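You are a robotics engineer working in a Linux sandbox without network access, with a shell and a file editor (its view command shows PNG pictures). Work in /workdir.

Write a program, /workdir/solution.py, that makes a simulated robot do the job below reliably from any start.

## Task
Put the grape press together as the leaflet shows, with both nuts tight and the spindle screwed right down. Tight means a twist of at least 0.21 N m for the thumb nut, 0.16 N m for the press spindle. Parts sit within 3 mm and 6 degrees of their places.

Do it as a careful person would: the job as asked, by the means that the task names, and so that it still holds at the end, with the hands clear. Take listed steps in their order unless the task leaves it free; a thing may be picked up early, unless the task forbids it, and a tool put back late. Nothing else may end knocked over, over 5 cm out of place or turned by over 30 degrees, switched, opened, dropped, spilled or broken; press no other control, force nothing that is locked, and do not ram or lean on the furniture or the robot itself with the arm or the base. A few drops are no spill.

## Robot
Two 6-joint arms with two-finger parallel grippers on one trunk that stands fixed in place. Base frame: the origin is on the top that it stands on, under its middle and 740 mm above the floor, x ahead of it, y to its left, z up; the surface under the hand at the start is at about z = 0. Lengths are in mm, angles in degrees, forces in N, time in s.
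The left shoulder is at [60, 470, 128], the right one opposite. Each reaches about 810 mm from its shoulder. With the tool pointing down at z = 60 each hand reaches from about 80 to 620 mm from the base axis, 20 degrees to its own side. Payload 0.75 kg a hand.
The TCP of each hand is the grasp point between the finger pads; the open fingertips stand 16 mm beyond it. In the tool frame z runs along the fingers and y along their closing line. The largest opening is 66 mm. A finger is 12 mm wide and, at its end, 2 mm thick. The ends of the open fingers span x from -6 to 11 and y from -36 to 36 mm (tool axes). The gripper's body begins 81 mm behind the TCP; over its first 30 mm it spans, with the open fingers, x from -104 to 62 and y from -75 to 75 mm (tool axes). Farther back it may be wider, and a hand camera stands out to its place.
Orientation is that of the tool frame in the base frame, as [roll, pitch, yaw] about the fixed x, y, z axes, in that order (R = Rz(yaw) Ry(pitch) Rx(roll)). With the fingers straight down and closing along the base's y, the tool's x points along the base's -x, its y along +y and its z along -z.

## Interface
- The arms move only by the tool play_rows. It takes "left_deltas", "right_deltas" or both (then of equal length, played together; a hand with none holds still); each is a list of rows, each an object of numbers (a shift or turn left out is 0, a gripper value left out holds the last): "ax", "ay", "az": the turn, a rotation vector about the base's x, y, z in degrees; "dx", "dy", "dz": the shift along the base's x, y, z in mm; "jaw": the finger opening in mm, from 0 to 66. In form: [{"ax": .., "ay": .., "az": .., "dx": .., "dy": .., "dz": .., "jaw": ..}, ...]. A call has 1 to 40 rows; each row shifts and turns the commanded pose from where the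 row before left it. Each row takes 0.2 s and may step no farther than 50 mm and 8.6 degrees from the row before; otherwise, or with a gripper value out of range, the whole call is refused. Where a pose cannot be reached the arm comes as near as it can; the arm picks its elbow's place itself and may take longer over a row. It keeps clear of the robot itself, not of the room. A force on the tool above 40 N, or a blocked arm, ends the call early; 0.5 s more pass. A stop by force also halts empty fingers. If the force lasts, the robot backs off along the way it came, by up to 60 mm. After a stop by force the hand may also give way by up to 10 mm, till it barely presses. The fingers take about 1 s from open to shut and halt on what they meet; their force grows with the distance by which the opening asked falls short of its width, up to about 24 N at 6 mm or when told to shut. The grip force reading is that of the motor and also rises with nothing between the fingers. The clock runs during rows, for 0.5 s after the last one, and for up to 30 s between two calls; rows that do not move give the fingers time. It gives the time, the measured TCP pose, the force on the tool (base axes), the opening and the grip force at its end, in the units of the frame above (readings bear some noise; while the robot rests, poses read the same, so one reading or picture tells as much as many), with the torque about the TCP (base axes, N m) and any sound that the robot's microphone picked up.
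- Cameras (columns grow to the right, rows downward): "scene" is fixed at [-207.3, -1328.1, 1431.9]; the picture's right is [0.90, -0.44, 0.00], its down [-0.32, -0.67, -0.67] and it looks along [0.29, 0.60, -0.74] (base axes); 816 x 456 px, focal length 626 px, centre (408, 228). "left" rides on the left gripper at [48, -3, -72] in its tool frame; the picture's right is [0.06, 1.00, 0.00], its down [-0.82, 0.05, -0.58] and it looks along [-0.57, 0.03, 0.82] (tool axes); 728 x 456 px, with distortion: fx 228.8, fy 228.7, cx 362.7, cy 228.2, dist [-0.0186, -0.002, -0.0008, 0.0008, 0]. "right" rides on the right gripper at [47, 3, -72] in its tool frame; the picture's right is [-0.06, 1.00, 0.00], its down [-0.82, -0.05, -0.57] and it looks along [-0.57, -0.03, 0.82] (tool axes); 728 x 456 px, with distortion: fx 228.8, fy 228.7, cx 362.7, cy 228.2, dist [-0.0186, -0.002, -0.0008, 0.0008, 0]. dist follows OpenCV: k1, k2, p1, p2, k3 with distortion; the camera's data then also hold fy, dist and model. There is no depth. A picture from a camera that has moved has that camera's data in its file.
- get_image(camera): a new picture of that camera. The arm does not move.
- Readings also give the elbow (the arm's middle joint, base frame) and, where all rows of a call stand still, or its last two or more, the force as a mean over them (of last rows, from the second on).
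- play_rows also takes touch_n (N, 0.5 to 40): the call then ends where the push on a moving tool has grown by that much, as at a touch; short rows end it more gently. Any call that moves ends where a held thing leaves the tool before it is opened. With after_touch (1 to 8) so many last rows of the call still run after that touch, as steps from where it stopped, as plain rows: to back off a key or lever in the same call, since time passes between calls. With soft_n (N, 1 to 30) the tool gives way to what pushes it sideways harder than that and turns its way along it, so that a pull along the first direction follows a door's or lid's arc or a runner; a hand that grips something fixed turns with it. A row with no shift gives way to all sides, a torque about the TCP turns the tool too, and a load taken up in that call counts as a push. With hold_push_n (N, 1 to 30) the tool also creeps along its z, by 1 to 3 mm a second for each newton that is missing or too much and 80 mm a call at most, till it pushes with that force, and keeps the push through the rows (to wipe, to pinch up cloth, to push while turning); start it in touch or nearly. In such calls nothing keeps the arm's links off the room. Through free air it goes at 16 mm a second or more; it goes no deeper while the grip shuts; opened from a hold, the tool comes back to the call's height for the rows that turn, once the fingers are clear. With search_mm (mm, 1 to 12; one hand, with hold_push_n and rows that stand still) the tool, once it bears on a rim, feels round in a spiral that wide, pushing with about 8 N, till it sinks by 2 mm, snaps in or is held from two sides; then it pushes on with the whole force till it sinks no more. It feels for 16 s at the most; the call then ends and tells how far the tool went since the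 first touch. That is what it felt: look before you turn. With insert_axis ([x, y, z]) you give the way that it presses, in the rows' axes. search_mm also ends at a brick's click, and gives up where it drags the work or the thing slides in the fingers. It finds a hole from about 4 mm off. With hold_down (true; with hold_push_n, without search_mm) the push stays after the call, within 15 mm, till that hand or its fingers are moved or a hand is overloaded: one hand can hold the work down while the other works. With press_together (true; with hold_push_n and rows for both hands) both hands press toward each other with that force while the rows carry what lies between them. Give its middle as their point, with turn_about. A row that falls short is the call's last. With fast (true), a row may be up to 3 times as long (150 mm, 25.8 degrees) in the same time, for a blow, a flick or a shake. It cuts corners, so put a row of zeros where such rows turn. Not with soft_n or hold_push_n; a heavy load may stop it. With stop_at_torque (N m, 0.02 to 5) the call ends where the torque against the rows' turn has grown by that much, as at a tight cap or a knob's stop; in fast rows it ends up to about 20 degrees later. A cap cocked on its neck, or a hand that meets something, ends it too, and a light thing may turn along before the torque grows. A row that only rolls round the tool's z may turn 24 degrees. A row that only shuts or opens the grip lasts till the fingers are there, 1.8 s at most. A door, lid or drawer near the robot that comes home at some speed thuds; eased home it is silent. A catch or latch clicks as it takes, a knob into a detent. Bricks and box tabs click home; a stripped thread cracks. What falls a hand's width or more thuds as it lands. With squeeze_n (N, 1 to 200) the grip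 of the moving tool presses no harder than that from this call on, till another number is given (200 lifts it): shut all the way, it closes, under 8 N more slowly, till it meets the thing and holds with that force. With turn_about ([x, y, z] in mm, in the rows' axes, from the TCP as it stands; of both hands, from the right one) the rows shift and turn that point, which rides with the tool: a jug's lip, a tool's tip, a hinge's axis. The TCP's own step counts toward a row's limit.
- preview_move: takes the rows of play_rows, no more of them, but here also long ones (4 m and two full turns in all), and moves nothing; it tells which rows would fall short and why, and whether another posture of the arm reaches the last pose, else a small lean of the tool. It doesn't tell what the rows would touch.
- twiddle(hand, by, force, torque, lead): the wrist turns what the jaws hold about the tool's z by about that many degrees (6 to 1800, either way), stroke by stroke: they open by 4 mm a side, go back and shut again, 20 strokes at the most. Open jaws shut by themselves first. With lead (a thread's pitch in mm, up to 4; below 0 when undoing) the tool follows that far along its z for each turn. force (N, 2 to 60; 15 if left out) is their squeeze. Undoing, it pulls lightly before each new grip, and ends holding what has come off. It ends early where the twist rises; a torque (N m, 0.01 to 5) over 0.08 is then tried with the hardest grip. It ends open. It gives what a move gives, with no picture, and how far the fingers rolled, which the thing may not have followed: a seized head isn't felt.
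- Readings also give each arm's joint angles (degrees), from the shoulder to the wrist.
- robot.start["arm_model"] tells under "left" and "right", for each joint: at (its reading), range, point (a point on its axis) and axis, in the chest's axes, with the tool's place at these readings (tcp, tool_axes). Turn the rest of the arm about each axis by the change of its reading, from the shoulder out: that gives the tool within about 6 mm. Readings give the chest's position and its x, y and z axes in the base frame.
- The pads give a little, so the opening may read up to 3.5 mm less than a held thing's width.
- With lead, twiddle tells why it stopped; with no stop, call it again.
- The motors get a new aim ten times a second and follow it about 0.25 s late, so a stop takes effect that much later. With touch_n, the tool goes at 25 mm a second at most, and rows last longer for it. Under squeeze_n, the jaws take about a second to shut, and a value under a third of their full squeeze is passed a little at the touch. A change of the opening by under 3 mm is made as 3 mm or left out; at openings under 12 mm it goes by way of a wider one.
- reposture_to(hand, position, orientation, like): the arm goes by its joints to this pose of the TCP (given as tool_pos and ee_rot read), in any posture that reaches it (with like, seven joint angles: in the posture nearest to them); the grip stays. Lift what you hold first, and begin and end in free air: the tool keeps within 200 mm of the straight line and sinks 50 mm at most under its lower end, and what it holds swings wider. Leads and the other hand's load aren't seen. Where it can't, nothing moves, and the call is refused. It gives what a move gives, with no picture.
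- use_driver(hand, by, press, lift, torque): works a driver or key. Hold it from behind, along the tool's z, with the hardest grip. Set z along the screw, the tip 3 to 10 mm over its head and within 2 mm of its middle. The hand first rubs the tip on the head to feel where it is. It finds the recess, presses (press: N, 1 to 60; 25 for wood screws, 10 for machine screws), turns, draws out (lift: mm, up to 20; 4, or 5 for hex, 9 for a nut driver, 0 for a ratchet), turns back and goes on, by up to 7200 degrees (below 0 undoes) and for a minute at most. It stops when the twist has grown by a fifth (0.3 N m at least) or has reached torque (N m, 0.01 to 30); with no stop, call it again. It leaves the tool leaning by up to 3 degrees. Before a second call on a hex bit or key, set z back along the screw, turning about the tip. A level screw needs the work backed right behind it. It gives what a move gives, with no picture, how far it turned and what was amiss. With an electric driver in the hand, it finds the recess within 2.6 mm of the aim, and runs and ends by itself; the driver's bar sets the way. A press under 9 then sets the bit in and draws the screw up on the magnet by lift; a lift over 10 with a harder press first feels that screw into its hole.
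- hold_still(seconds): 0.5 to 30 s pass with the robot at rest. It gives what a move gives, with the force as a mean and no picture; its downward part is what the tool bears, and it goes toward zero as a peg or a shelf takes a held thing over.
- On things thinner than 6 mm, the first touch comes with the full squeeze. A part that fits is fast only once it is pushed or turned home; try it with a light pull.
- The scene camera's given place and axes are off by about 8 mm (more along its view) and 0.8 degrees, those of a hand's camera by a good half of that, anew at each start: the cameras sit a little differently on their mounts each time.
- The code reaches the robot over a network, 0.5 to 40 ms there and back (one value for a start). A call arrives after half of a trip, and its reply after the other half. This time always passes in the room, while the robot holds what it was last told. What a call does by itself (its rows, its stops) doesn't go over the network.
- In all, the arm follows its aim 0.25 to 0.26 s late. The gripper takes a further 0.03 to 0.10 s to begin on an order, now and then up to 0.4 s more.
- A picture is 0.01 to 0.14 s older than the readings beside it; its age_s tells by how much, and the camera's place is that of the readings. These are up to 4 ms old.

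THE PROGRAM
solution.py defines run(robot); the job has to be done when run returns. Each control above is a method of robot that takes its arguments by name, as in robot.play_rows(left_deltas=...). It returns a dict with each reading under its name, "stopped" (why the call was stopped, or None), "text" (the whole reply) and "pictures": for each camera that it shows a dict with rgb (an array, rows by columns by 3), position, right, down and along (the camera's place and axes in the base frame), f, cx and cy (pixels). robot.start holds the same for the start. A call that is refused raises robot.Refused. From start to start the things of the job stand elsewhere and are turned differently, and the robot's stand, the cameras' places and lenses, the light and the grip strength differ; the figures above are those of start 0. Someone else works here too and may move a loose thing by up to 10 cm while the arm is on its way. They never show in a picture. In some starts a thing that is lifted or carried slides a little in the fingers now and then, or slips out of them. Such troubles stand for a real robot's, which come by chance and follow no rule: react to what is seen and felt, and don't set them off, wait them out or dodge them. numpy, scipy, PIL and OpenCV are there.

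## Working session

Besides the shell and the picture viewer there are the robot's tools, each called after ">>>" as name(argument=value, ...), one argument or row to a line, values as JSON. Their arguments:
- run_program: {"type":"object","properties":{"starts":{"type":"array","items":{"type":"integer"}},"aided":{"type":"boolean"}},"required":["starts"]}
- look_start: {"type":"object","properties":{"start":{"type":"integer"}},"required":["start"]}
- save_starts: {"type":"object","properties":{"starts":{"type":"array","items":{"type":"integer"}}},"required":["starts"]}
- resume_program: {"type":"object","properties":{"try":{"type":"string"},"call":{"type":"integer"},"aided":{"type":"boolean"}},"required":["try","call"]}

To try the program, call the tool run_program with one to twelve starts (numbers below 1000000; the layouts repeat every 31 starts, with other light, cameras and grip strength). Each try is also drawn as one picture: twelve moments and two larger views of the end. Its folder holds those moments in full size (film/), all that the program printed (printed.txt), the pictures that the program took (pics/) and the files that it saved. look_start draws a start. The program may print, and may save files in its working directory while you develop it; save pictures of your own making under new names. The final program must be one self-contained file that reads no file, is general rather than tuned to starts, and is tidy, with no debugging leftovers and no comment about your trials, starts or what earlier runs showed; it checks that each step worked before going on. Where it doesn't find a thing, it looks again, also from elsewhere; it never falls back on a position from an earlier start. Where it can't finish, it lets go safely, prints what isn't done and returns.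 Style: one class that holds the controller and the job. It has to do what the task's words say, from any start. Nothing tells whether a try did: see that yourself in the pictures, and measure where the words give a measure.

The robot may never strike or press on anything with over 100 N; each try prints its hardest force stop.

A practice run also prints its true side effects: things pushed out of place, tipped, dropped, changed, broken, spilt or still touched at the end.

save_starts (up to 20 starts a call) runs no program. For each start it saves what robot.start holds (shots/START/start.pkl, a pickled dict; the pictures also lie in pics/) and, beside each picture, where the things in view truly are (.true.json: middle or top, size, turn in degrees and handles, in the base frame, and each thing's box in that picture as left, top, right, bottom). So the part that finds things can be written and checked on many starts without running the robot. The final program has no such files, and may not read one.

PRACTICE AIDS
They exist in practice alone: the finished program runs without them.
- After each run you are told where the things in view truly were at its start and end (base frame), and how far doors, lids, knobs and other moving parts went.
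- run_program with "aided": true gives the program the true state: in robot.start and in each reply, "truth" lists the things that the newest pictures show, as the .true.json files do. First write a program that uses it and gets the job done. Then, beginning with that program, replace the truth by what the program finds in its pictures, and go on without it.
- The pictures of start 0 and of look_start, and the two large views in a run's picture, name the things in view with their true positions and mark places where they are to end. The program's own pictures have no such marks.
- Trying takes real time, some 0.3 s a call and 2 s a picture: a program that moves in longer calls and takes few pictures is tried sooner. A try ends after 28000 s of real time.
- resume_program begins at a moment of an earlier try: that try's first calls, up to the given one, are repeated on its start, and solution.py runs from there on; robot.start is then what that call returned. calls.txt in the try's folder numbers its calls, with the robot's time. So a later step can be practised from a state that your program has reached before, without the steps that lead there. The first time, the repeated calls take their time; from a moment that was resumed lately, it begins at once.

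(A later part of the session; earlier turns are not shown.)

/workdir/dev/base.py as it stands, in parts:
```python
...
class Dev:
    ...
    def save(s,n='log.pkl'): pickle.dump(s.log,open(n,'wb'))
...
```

View /workdir/tmp/end0.png

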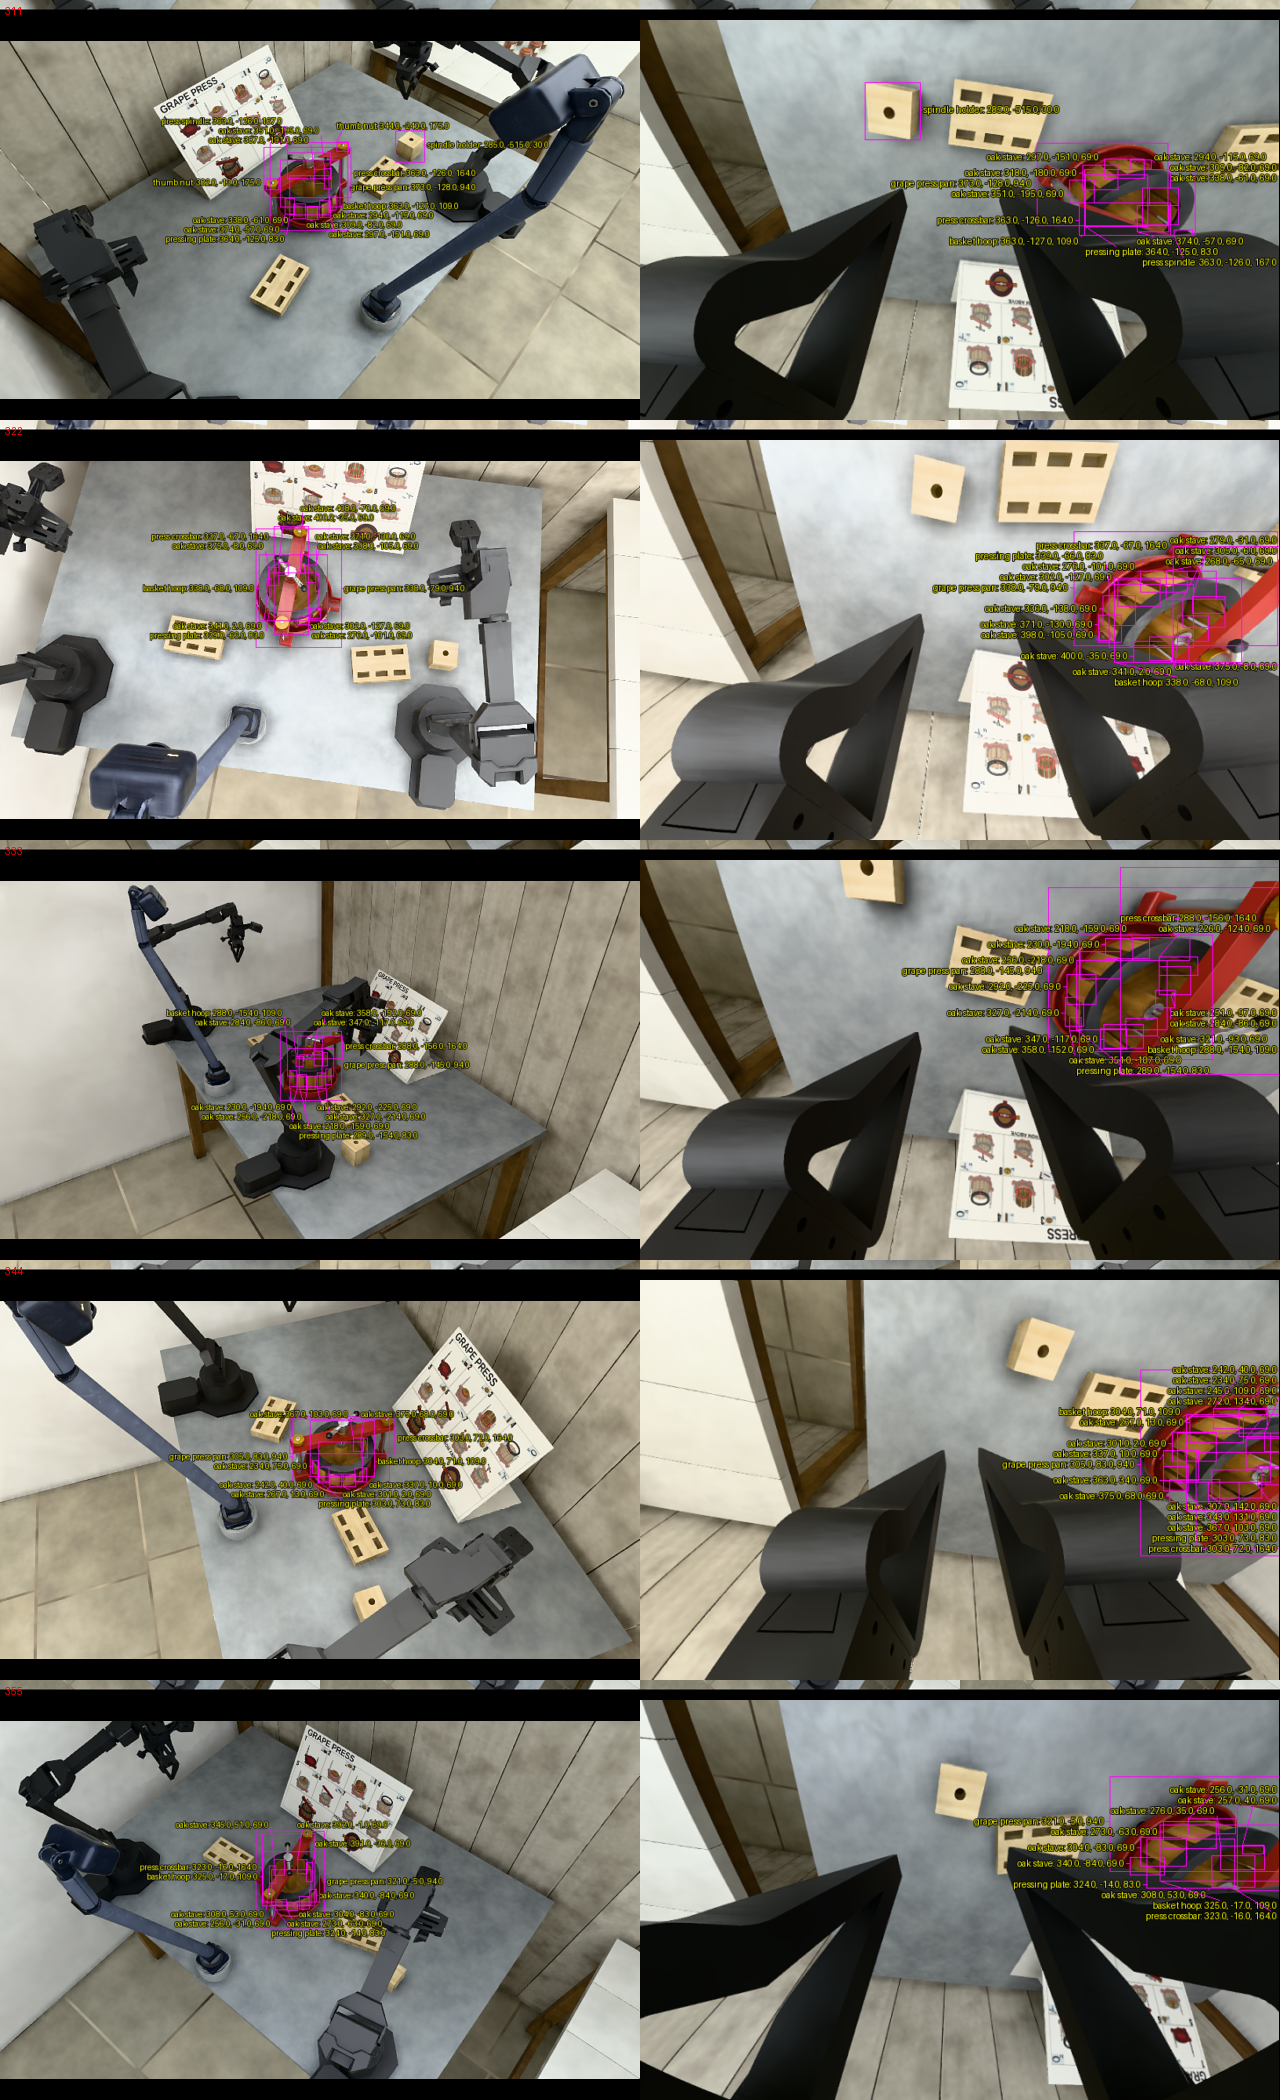

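View /workdir/tmp/end1.png

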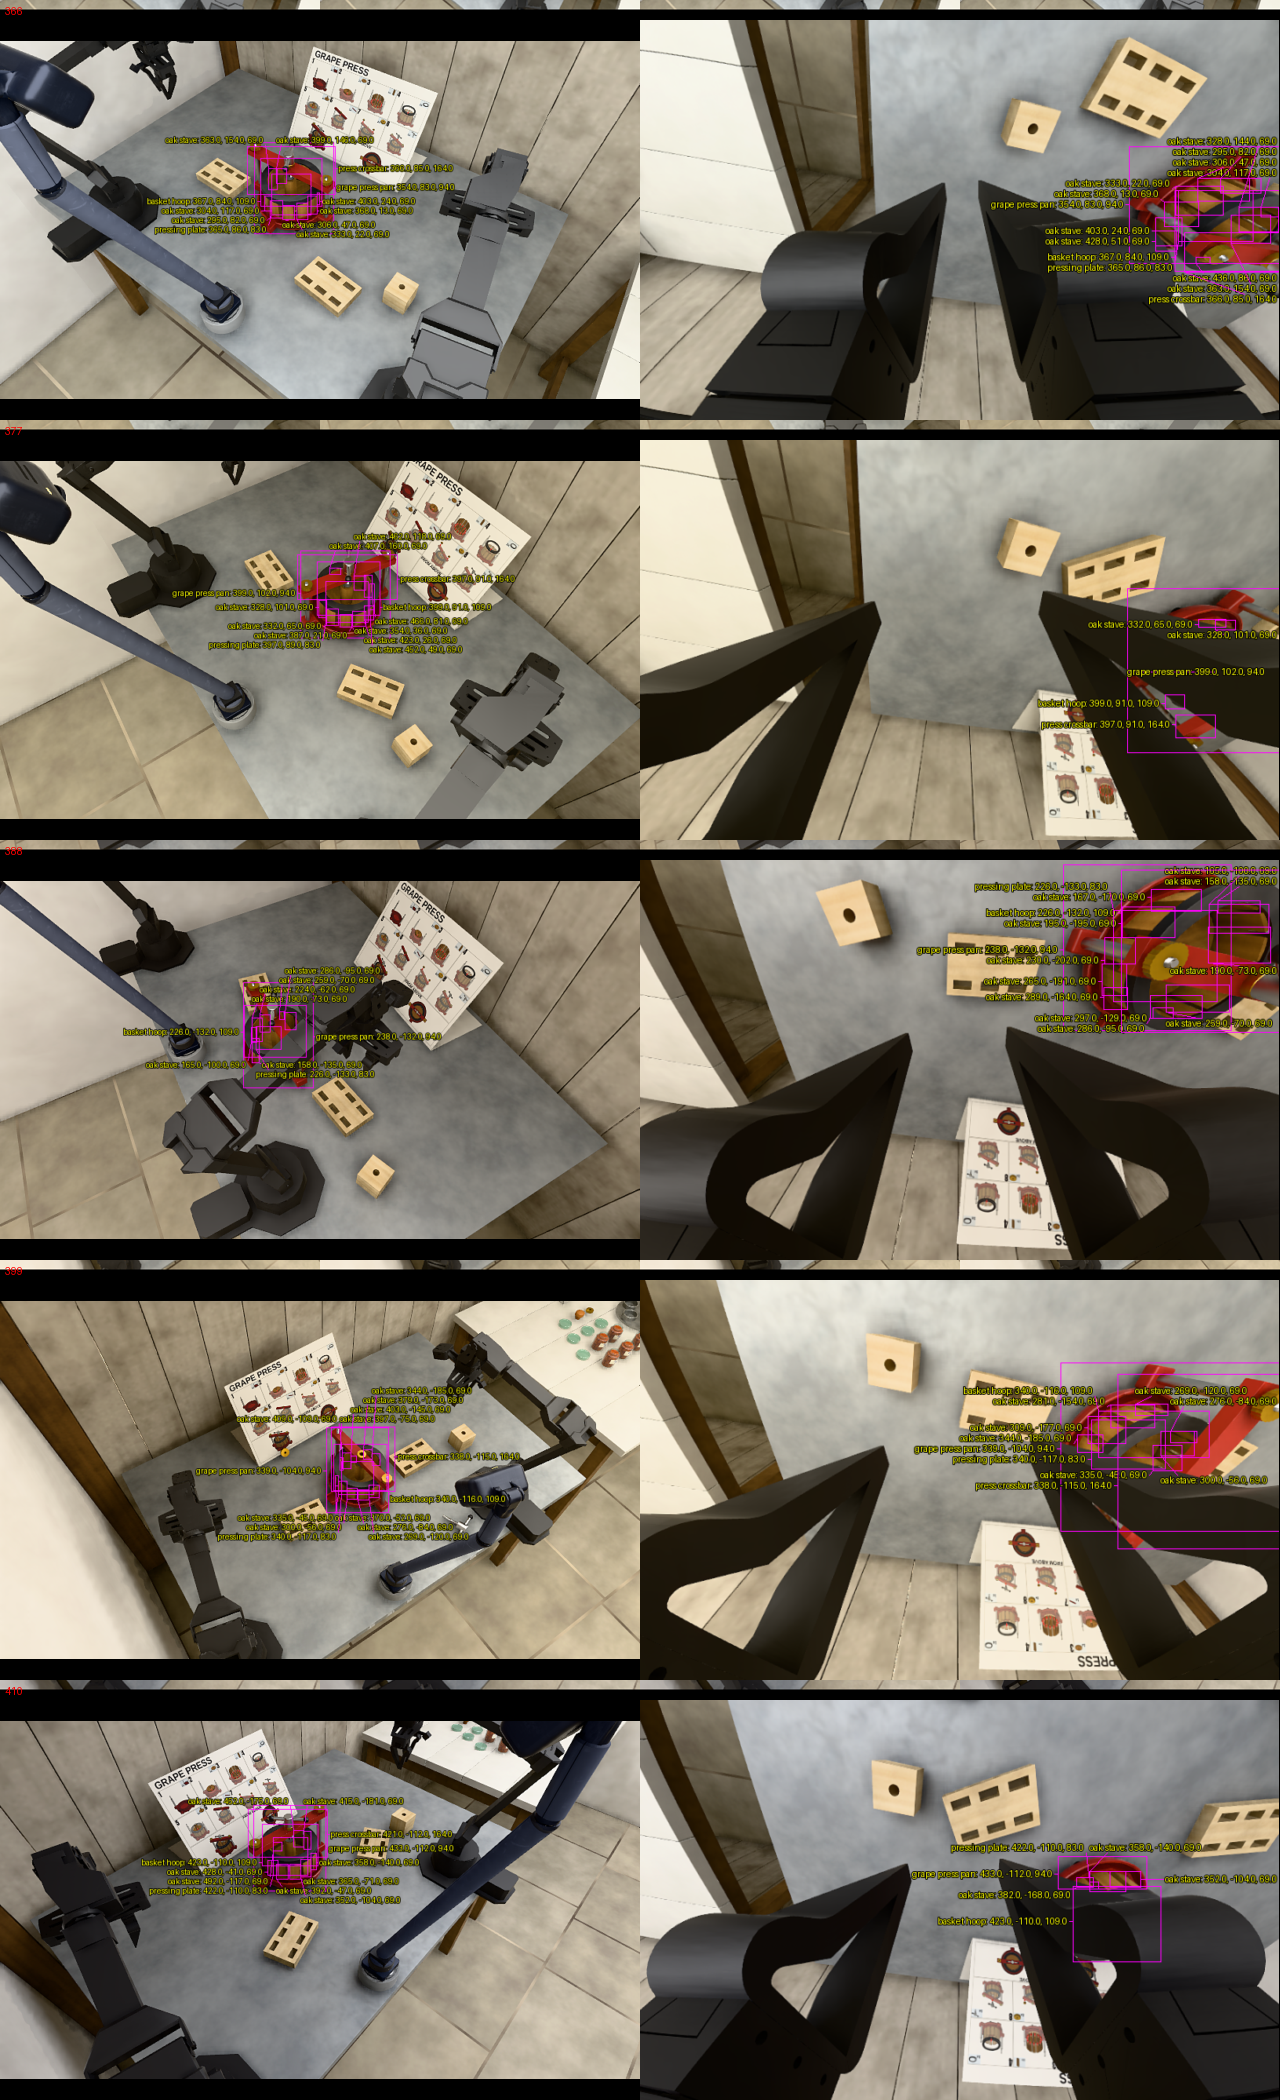

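```bash
cd /workdir; python - <<'E'
from PIL import Image, ImageDraw
import glob,os
S=[311,322,333,344,355,366,377,388,410,399]
def pics(s): return sorted((f for f in glob.glob(f'runs/056_start{s}/pics/*.png') if 'scene' not in f),key=lambda f:int(os.path.basename(f).split('_')[0]))
fs=[(s,pics(s)[-1]) for s in S]+[(399,pics(399)[k]) for k in (-3,-6)]
W=Image.new('RGB',(3*560,4*380))
for i,(s,f) in enumerate(fs):
    c=Image.open(f).convert('RGB').crop((84,0,644,380)); ImageDraw.Draw(c).text((5,5),f'{s} {os.path.basename(f)}',fill=(255,255,0)); W.paste(c,((i%3)*560,(i//3)*380))
W.save('tmp/last.png')
E
```

```text
(no output)
```

View /workdir/tmp/last.png

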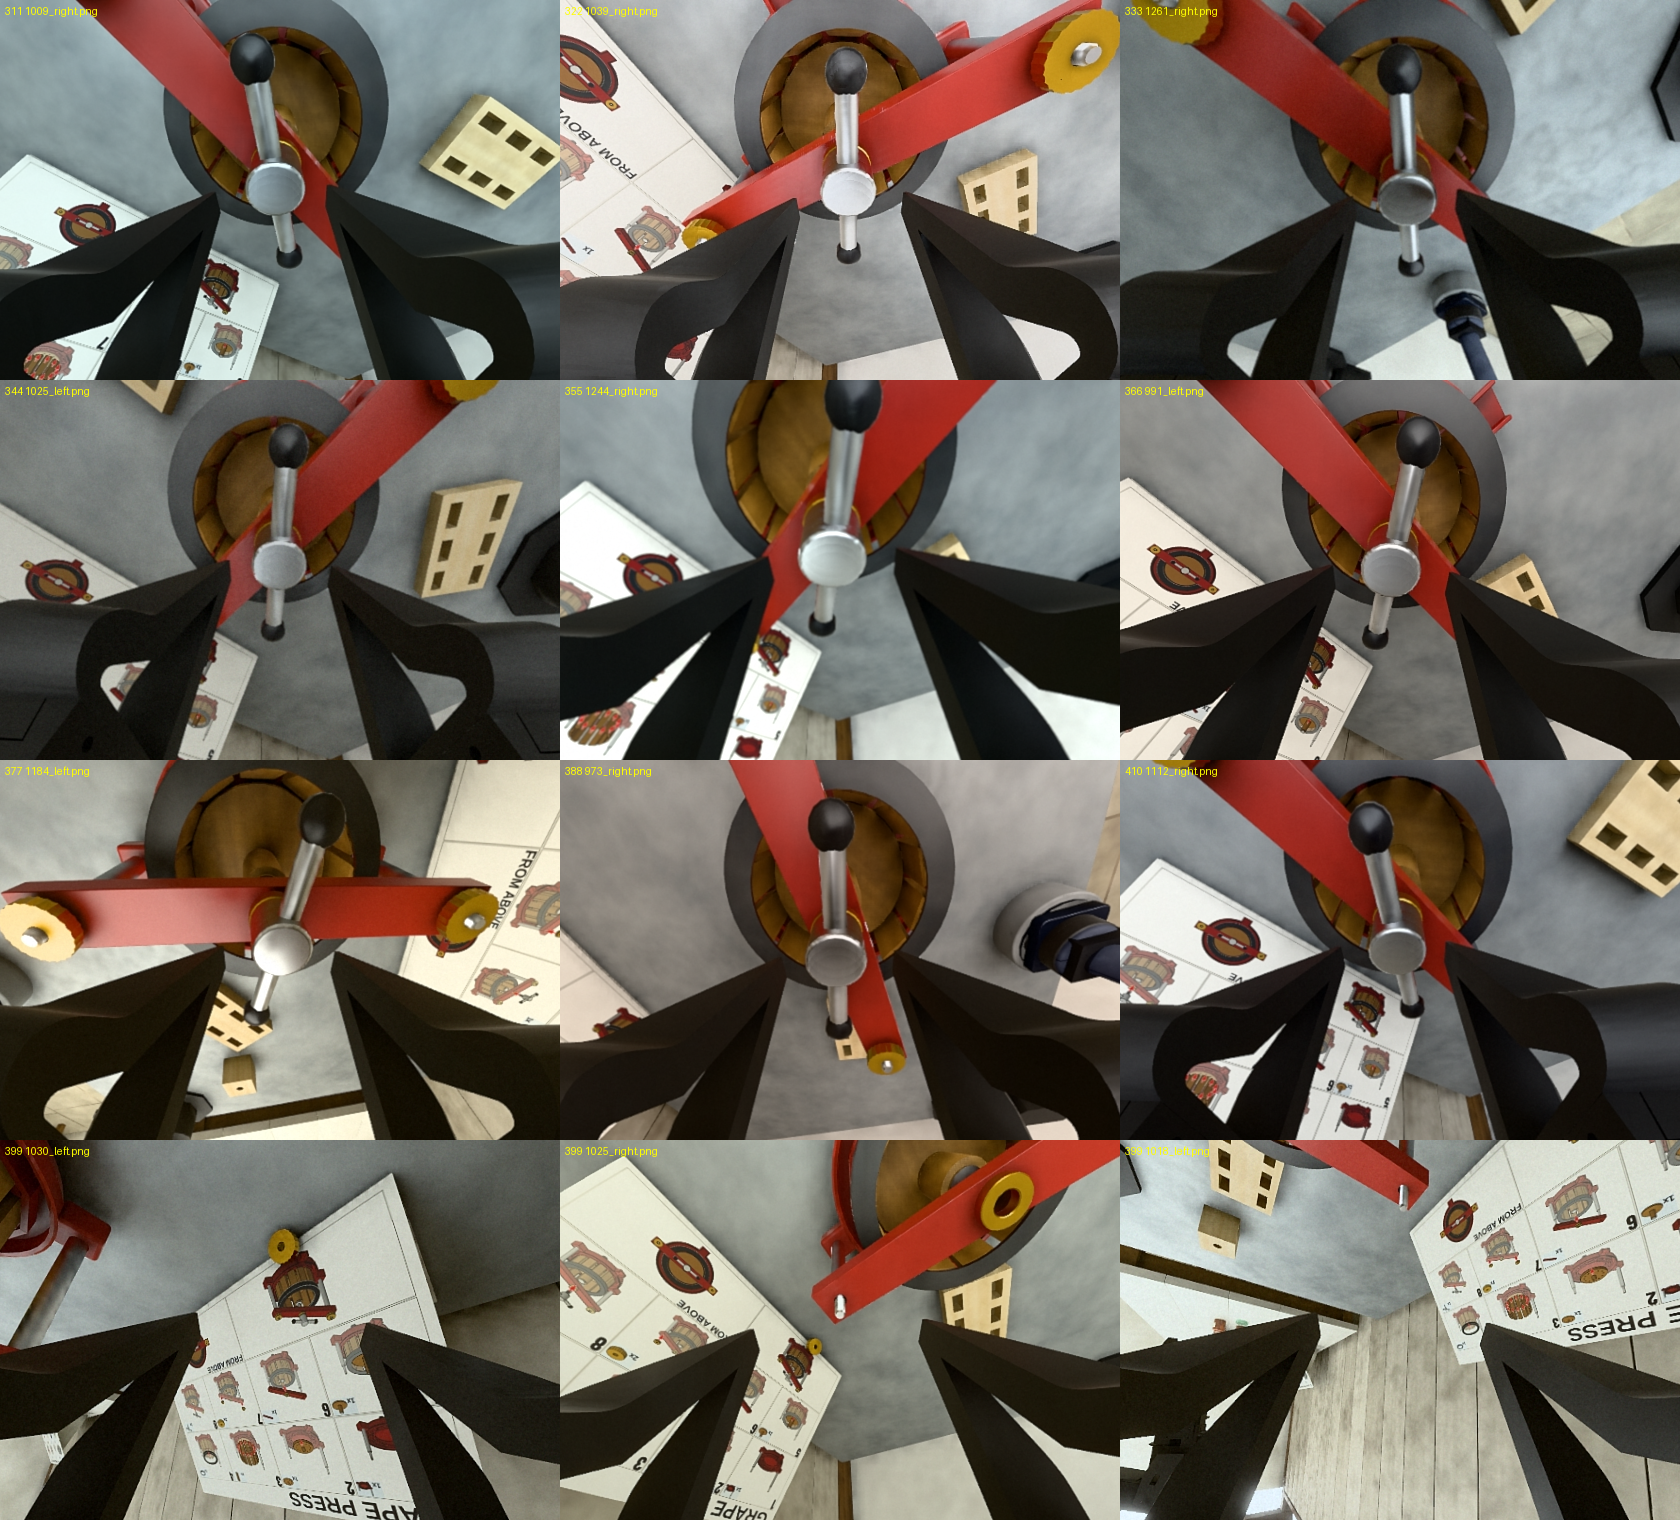

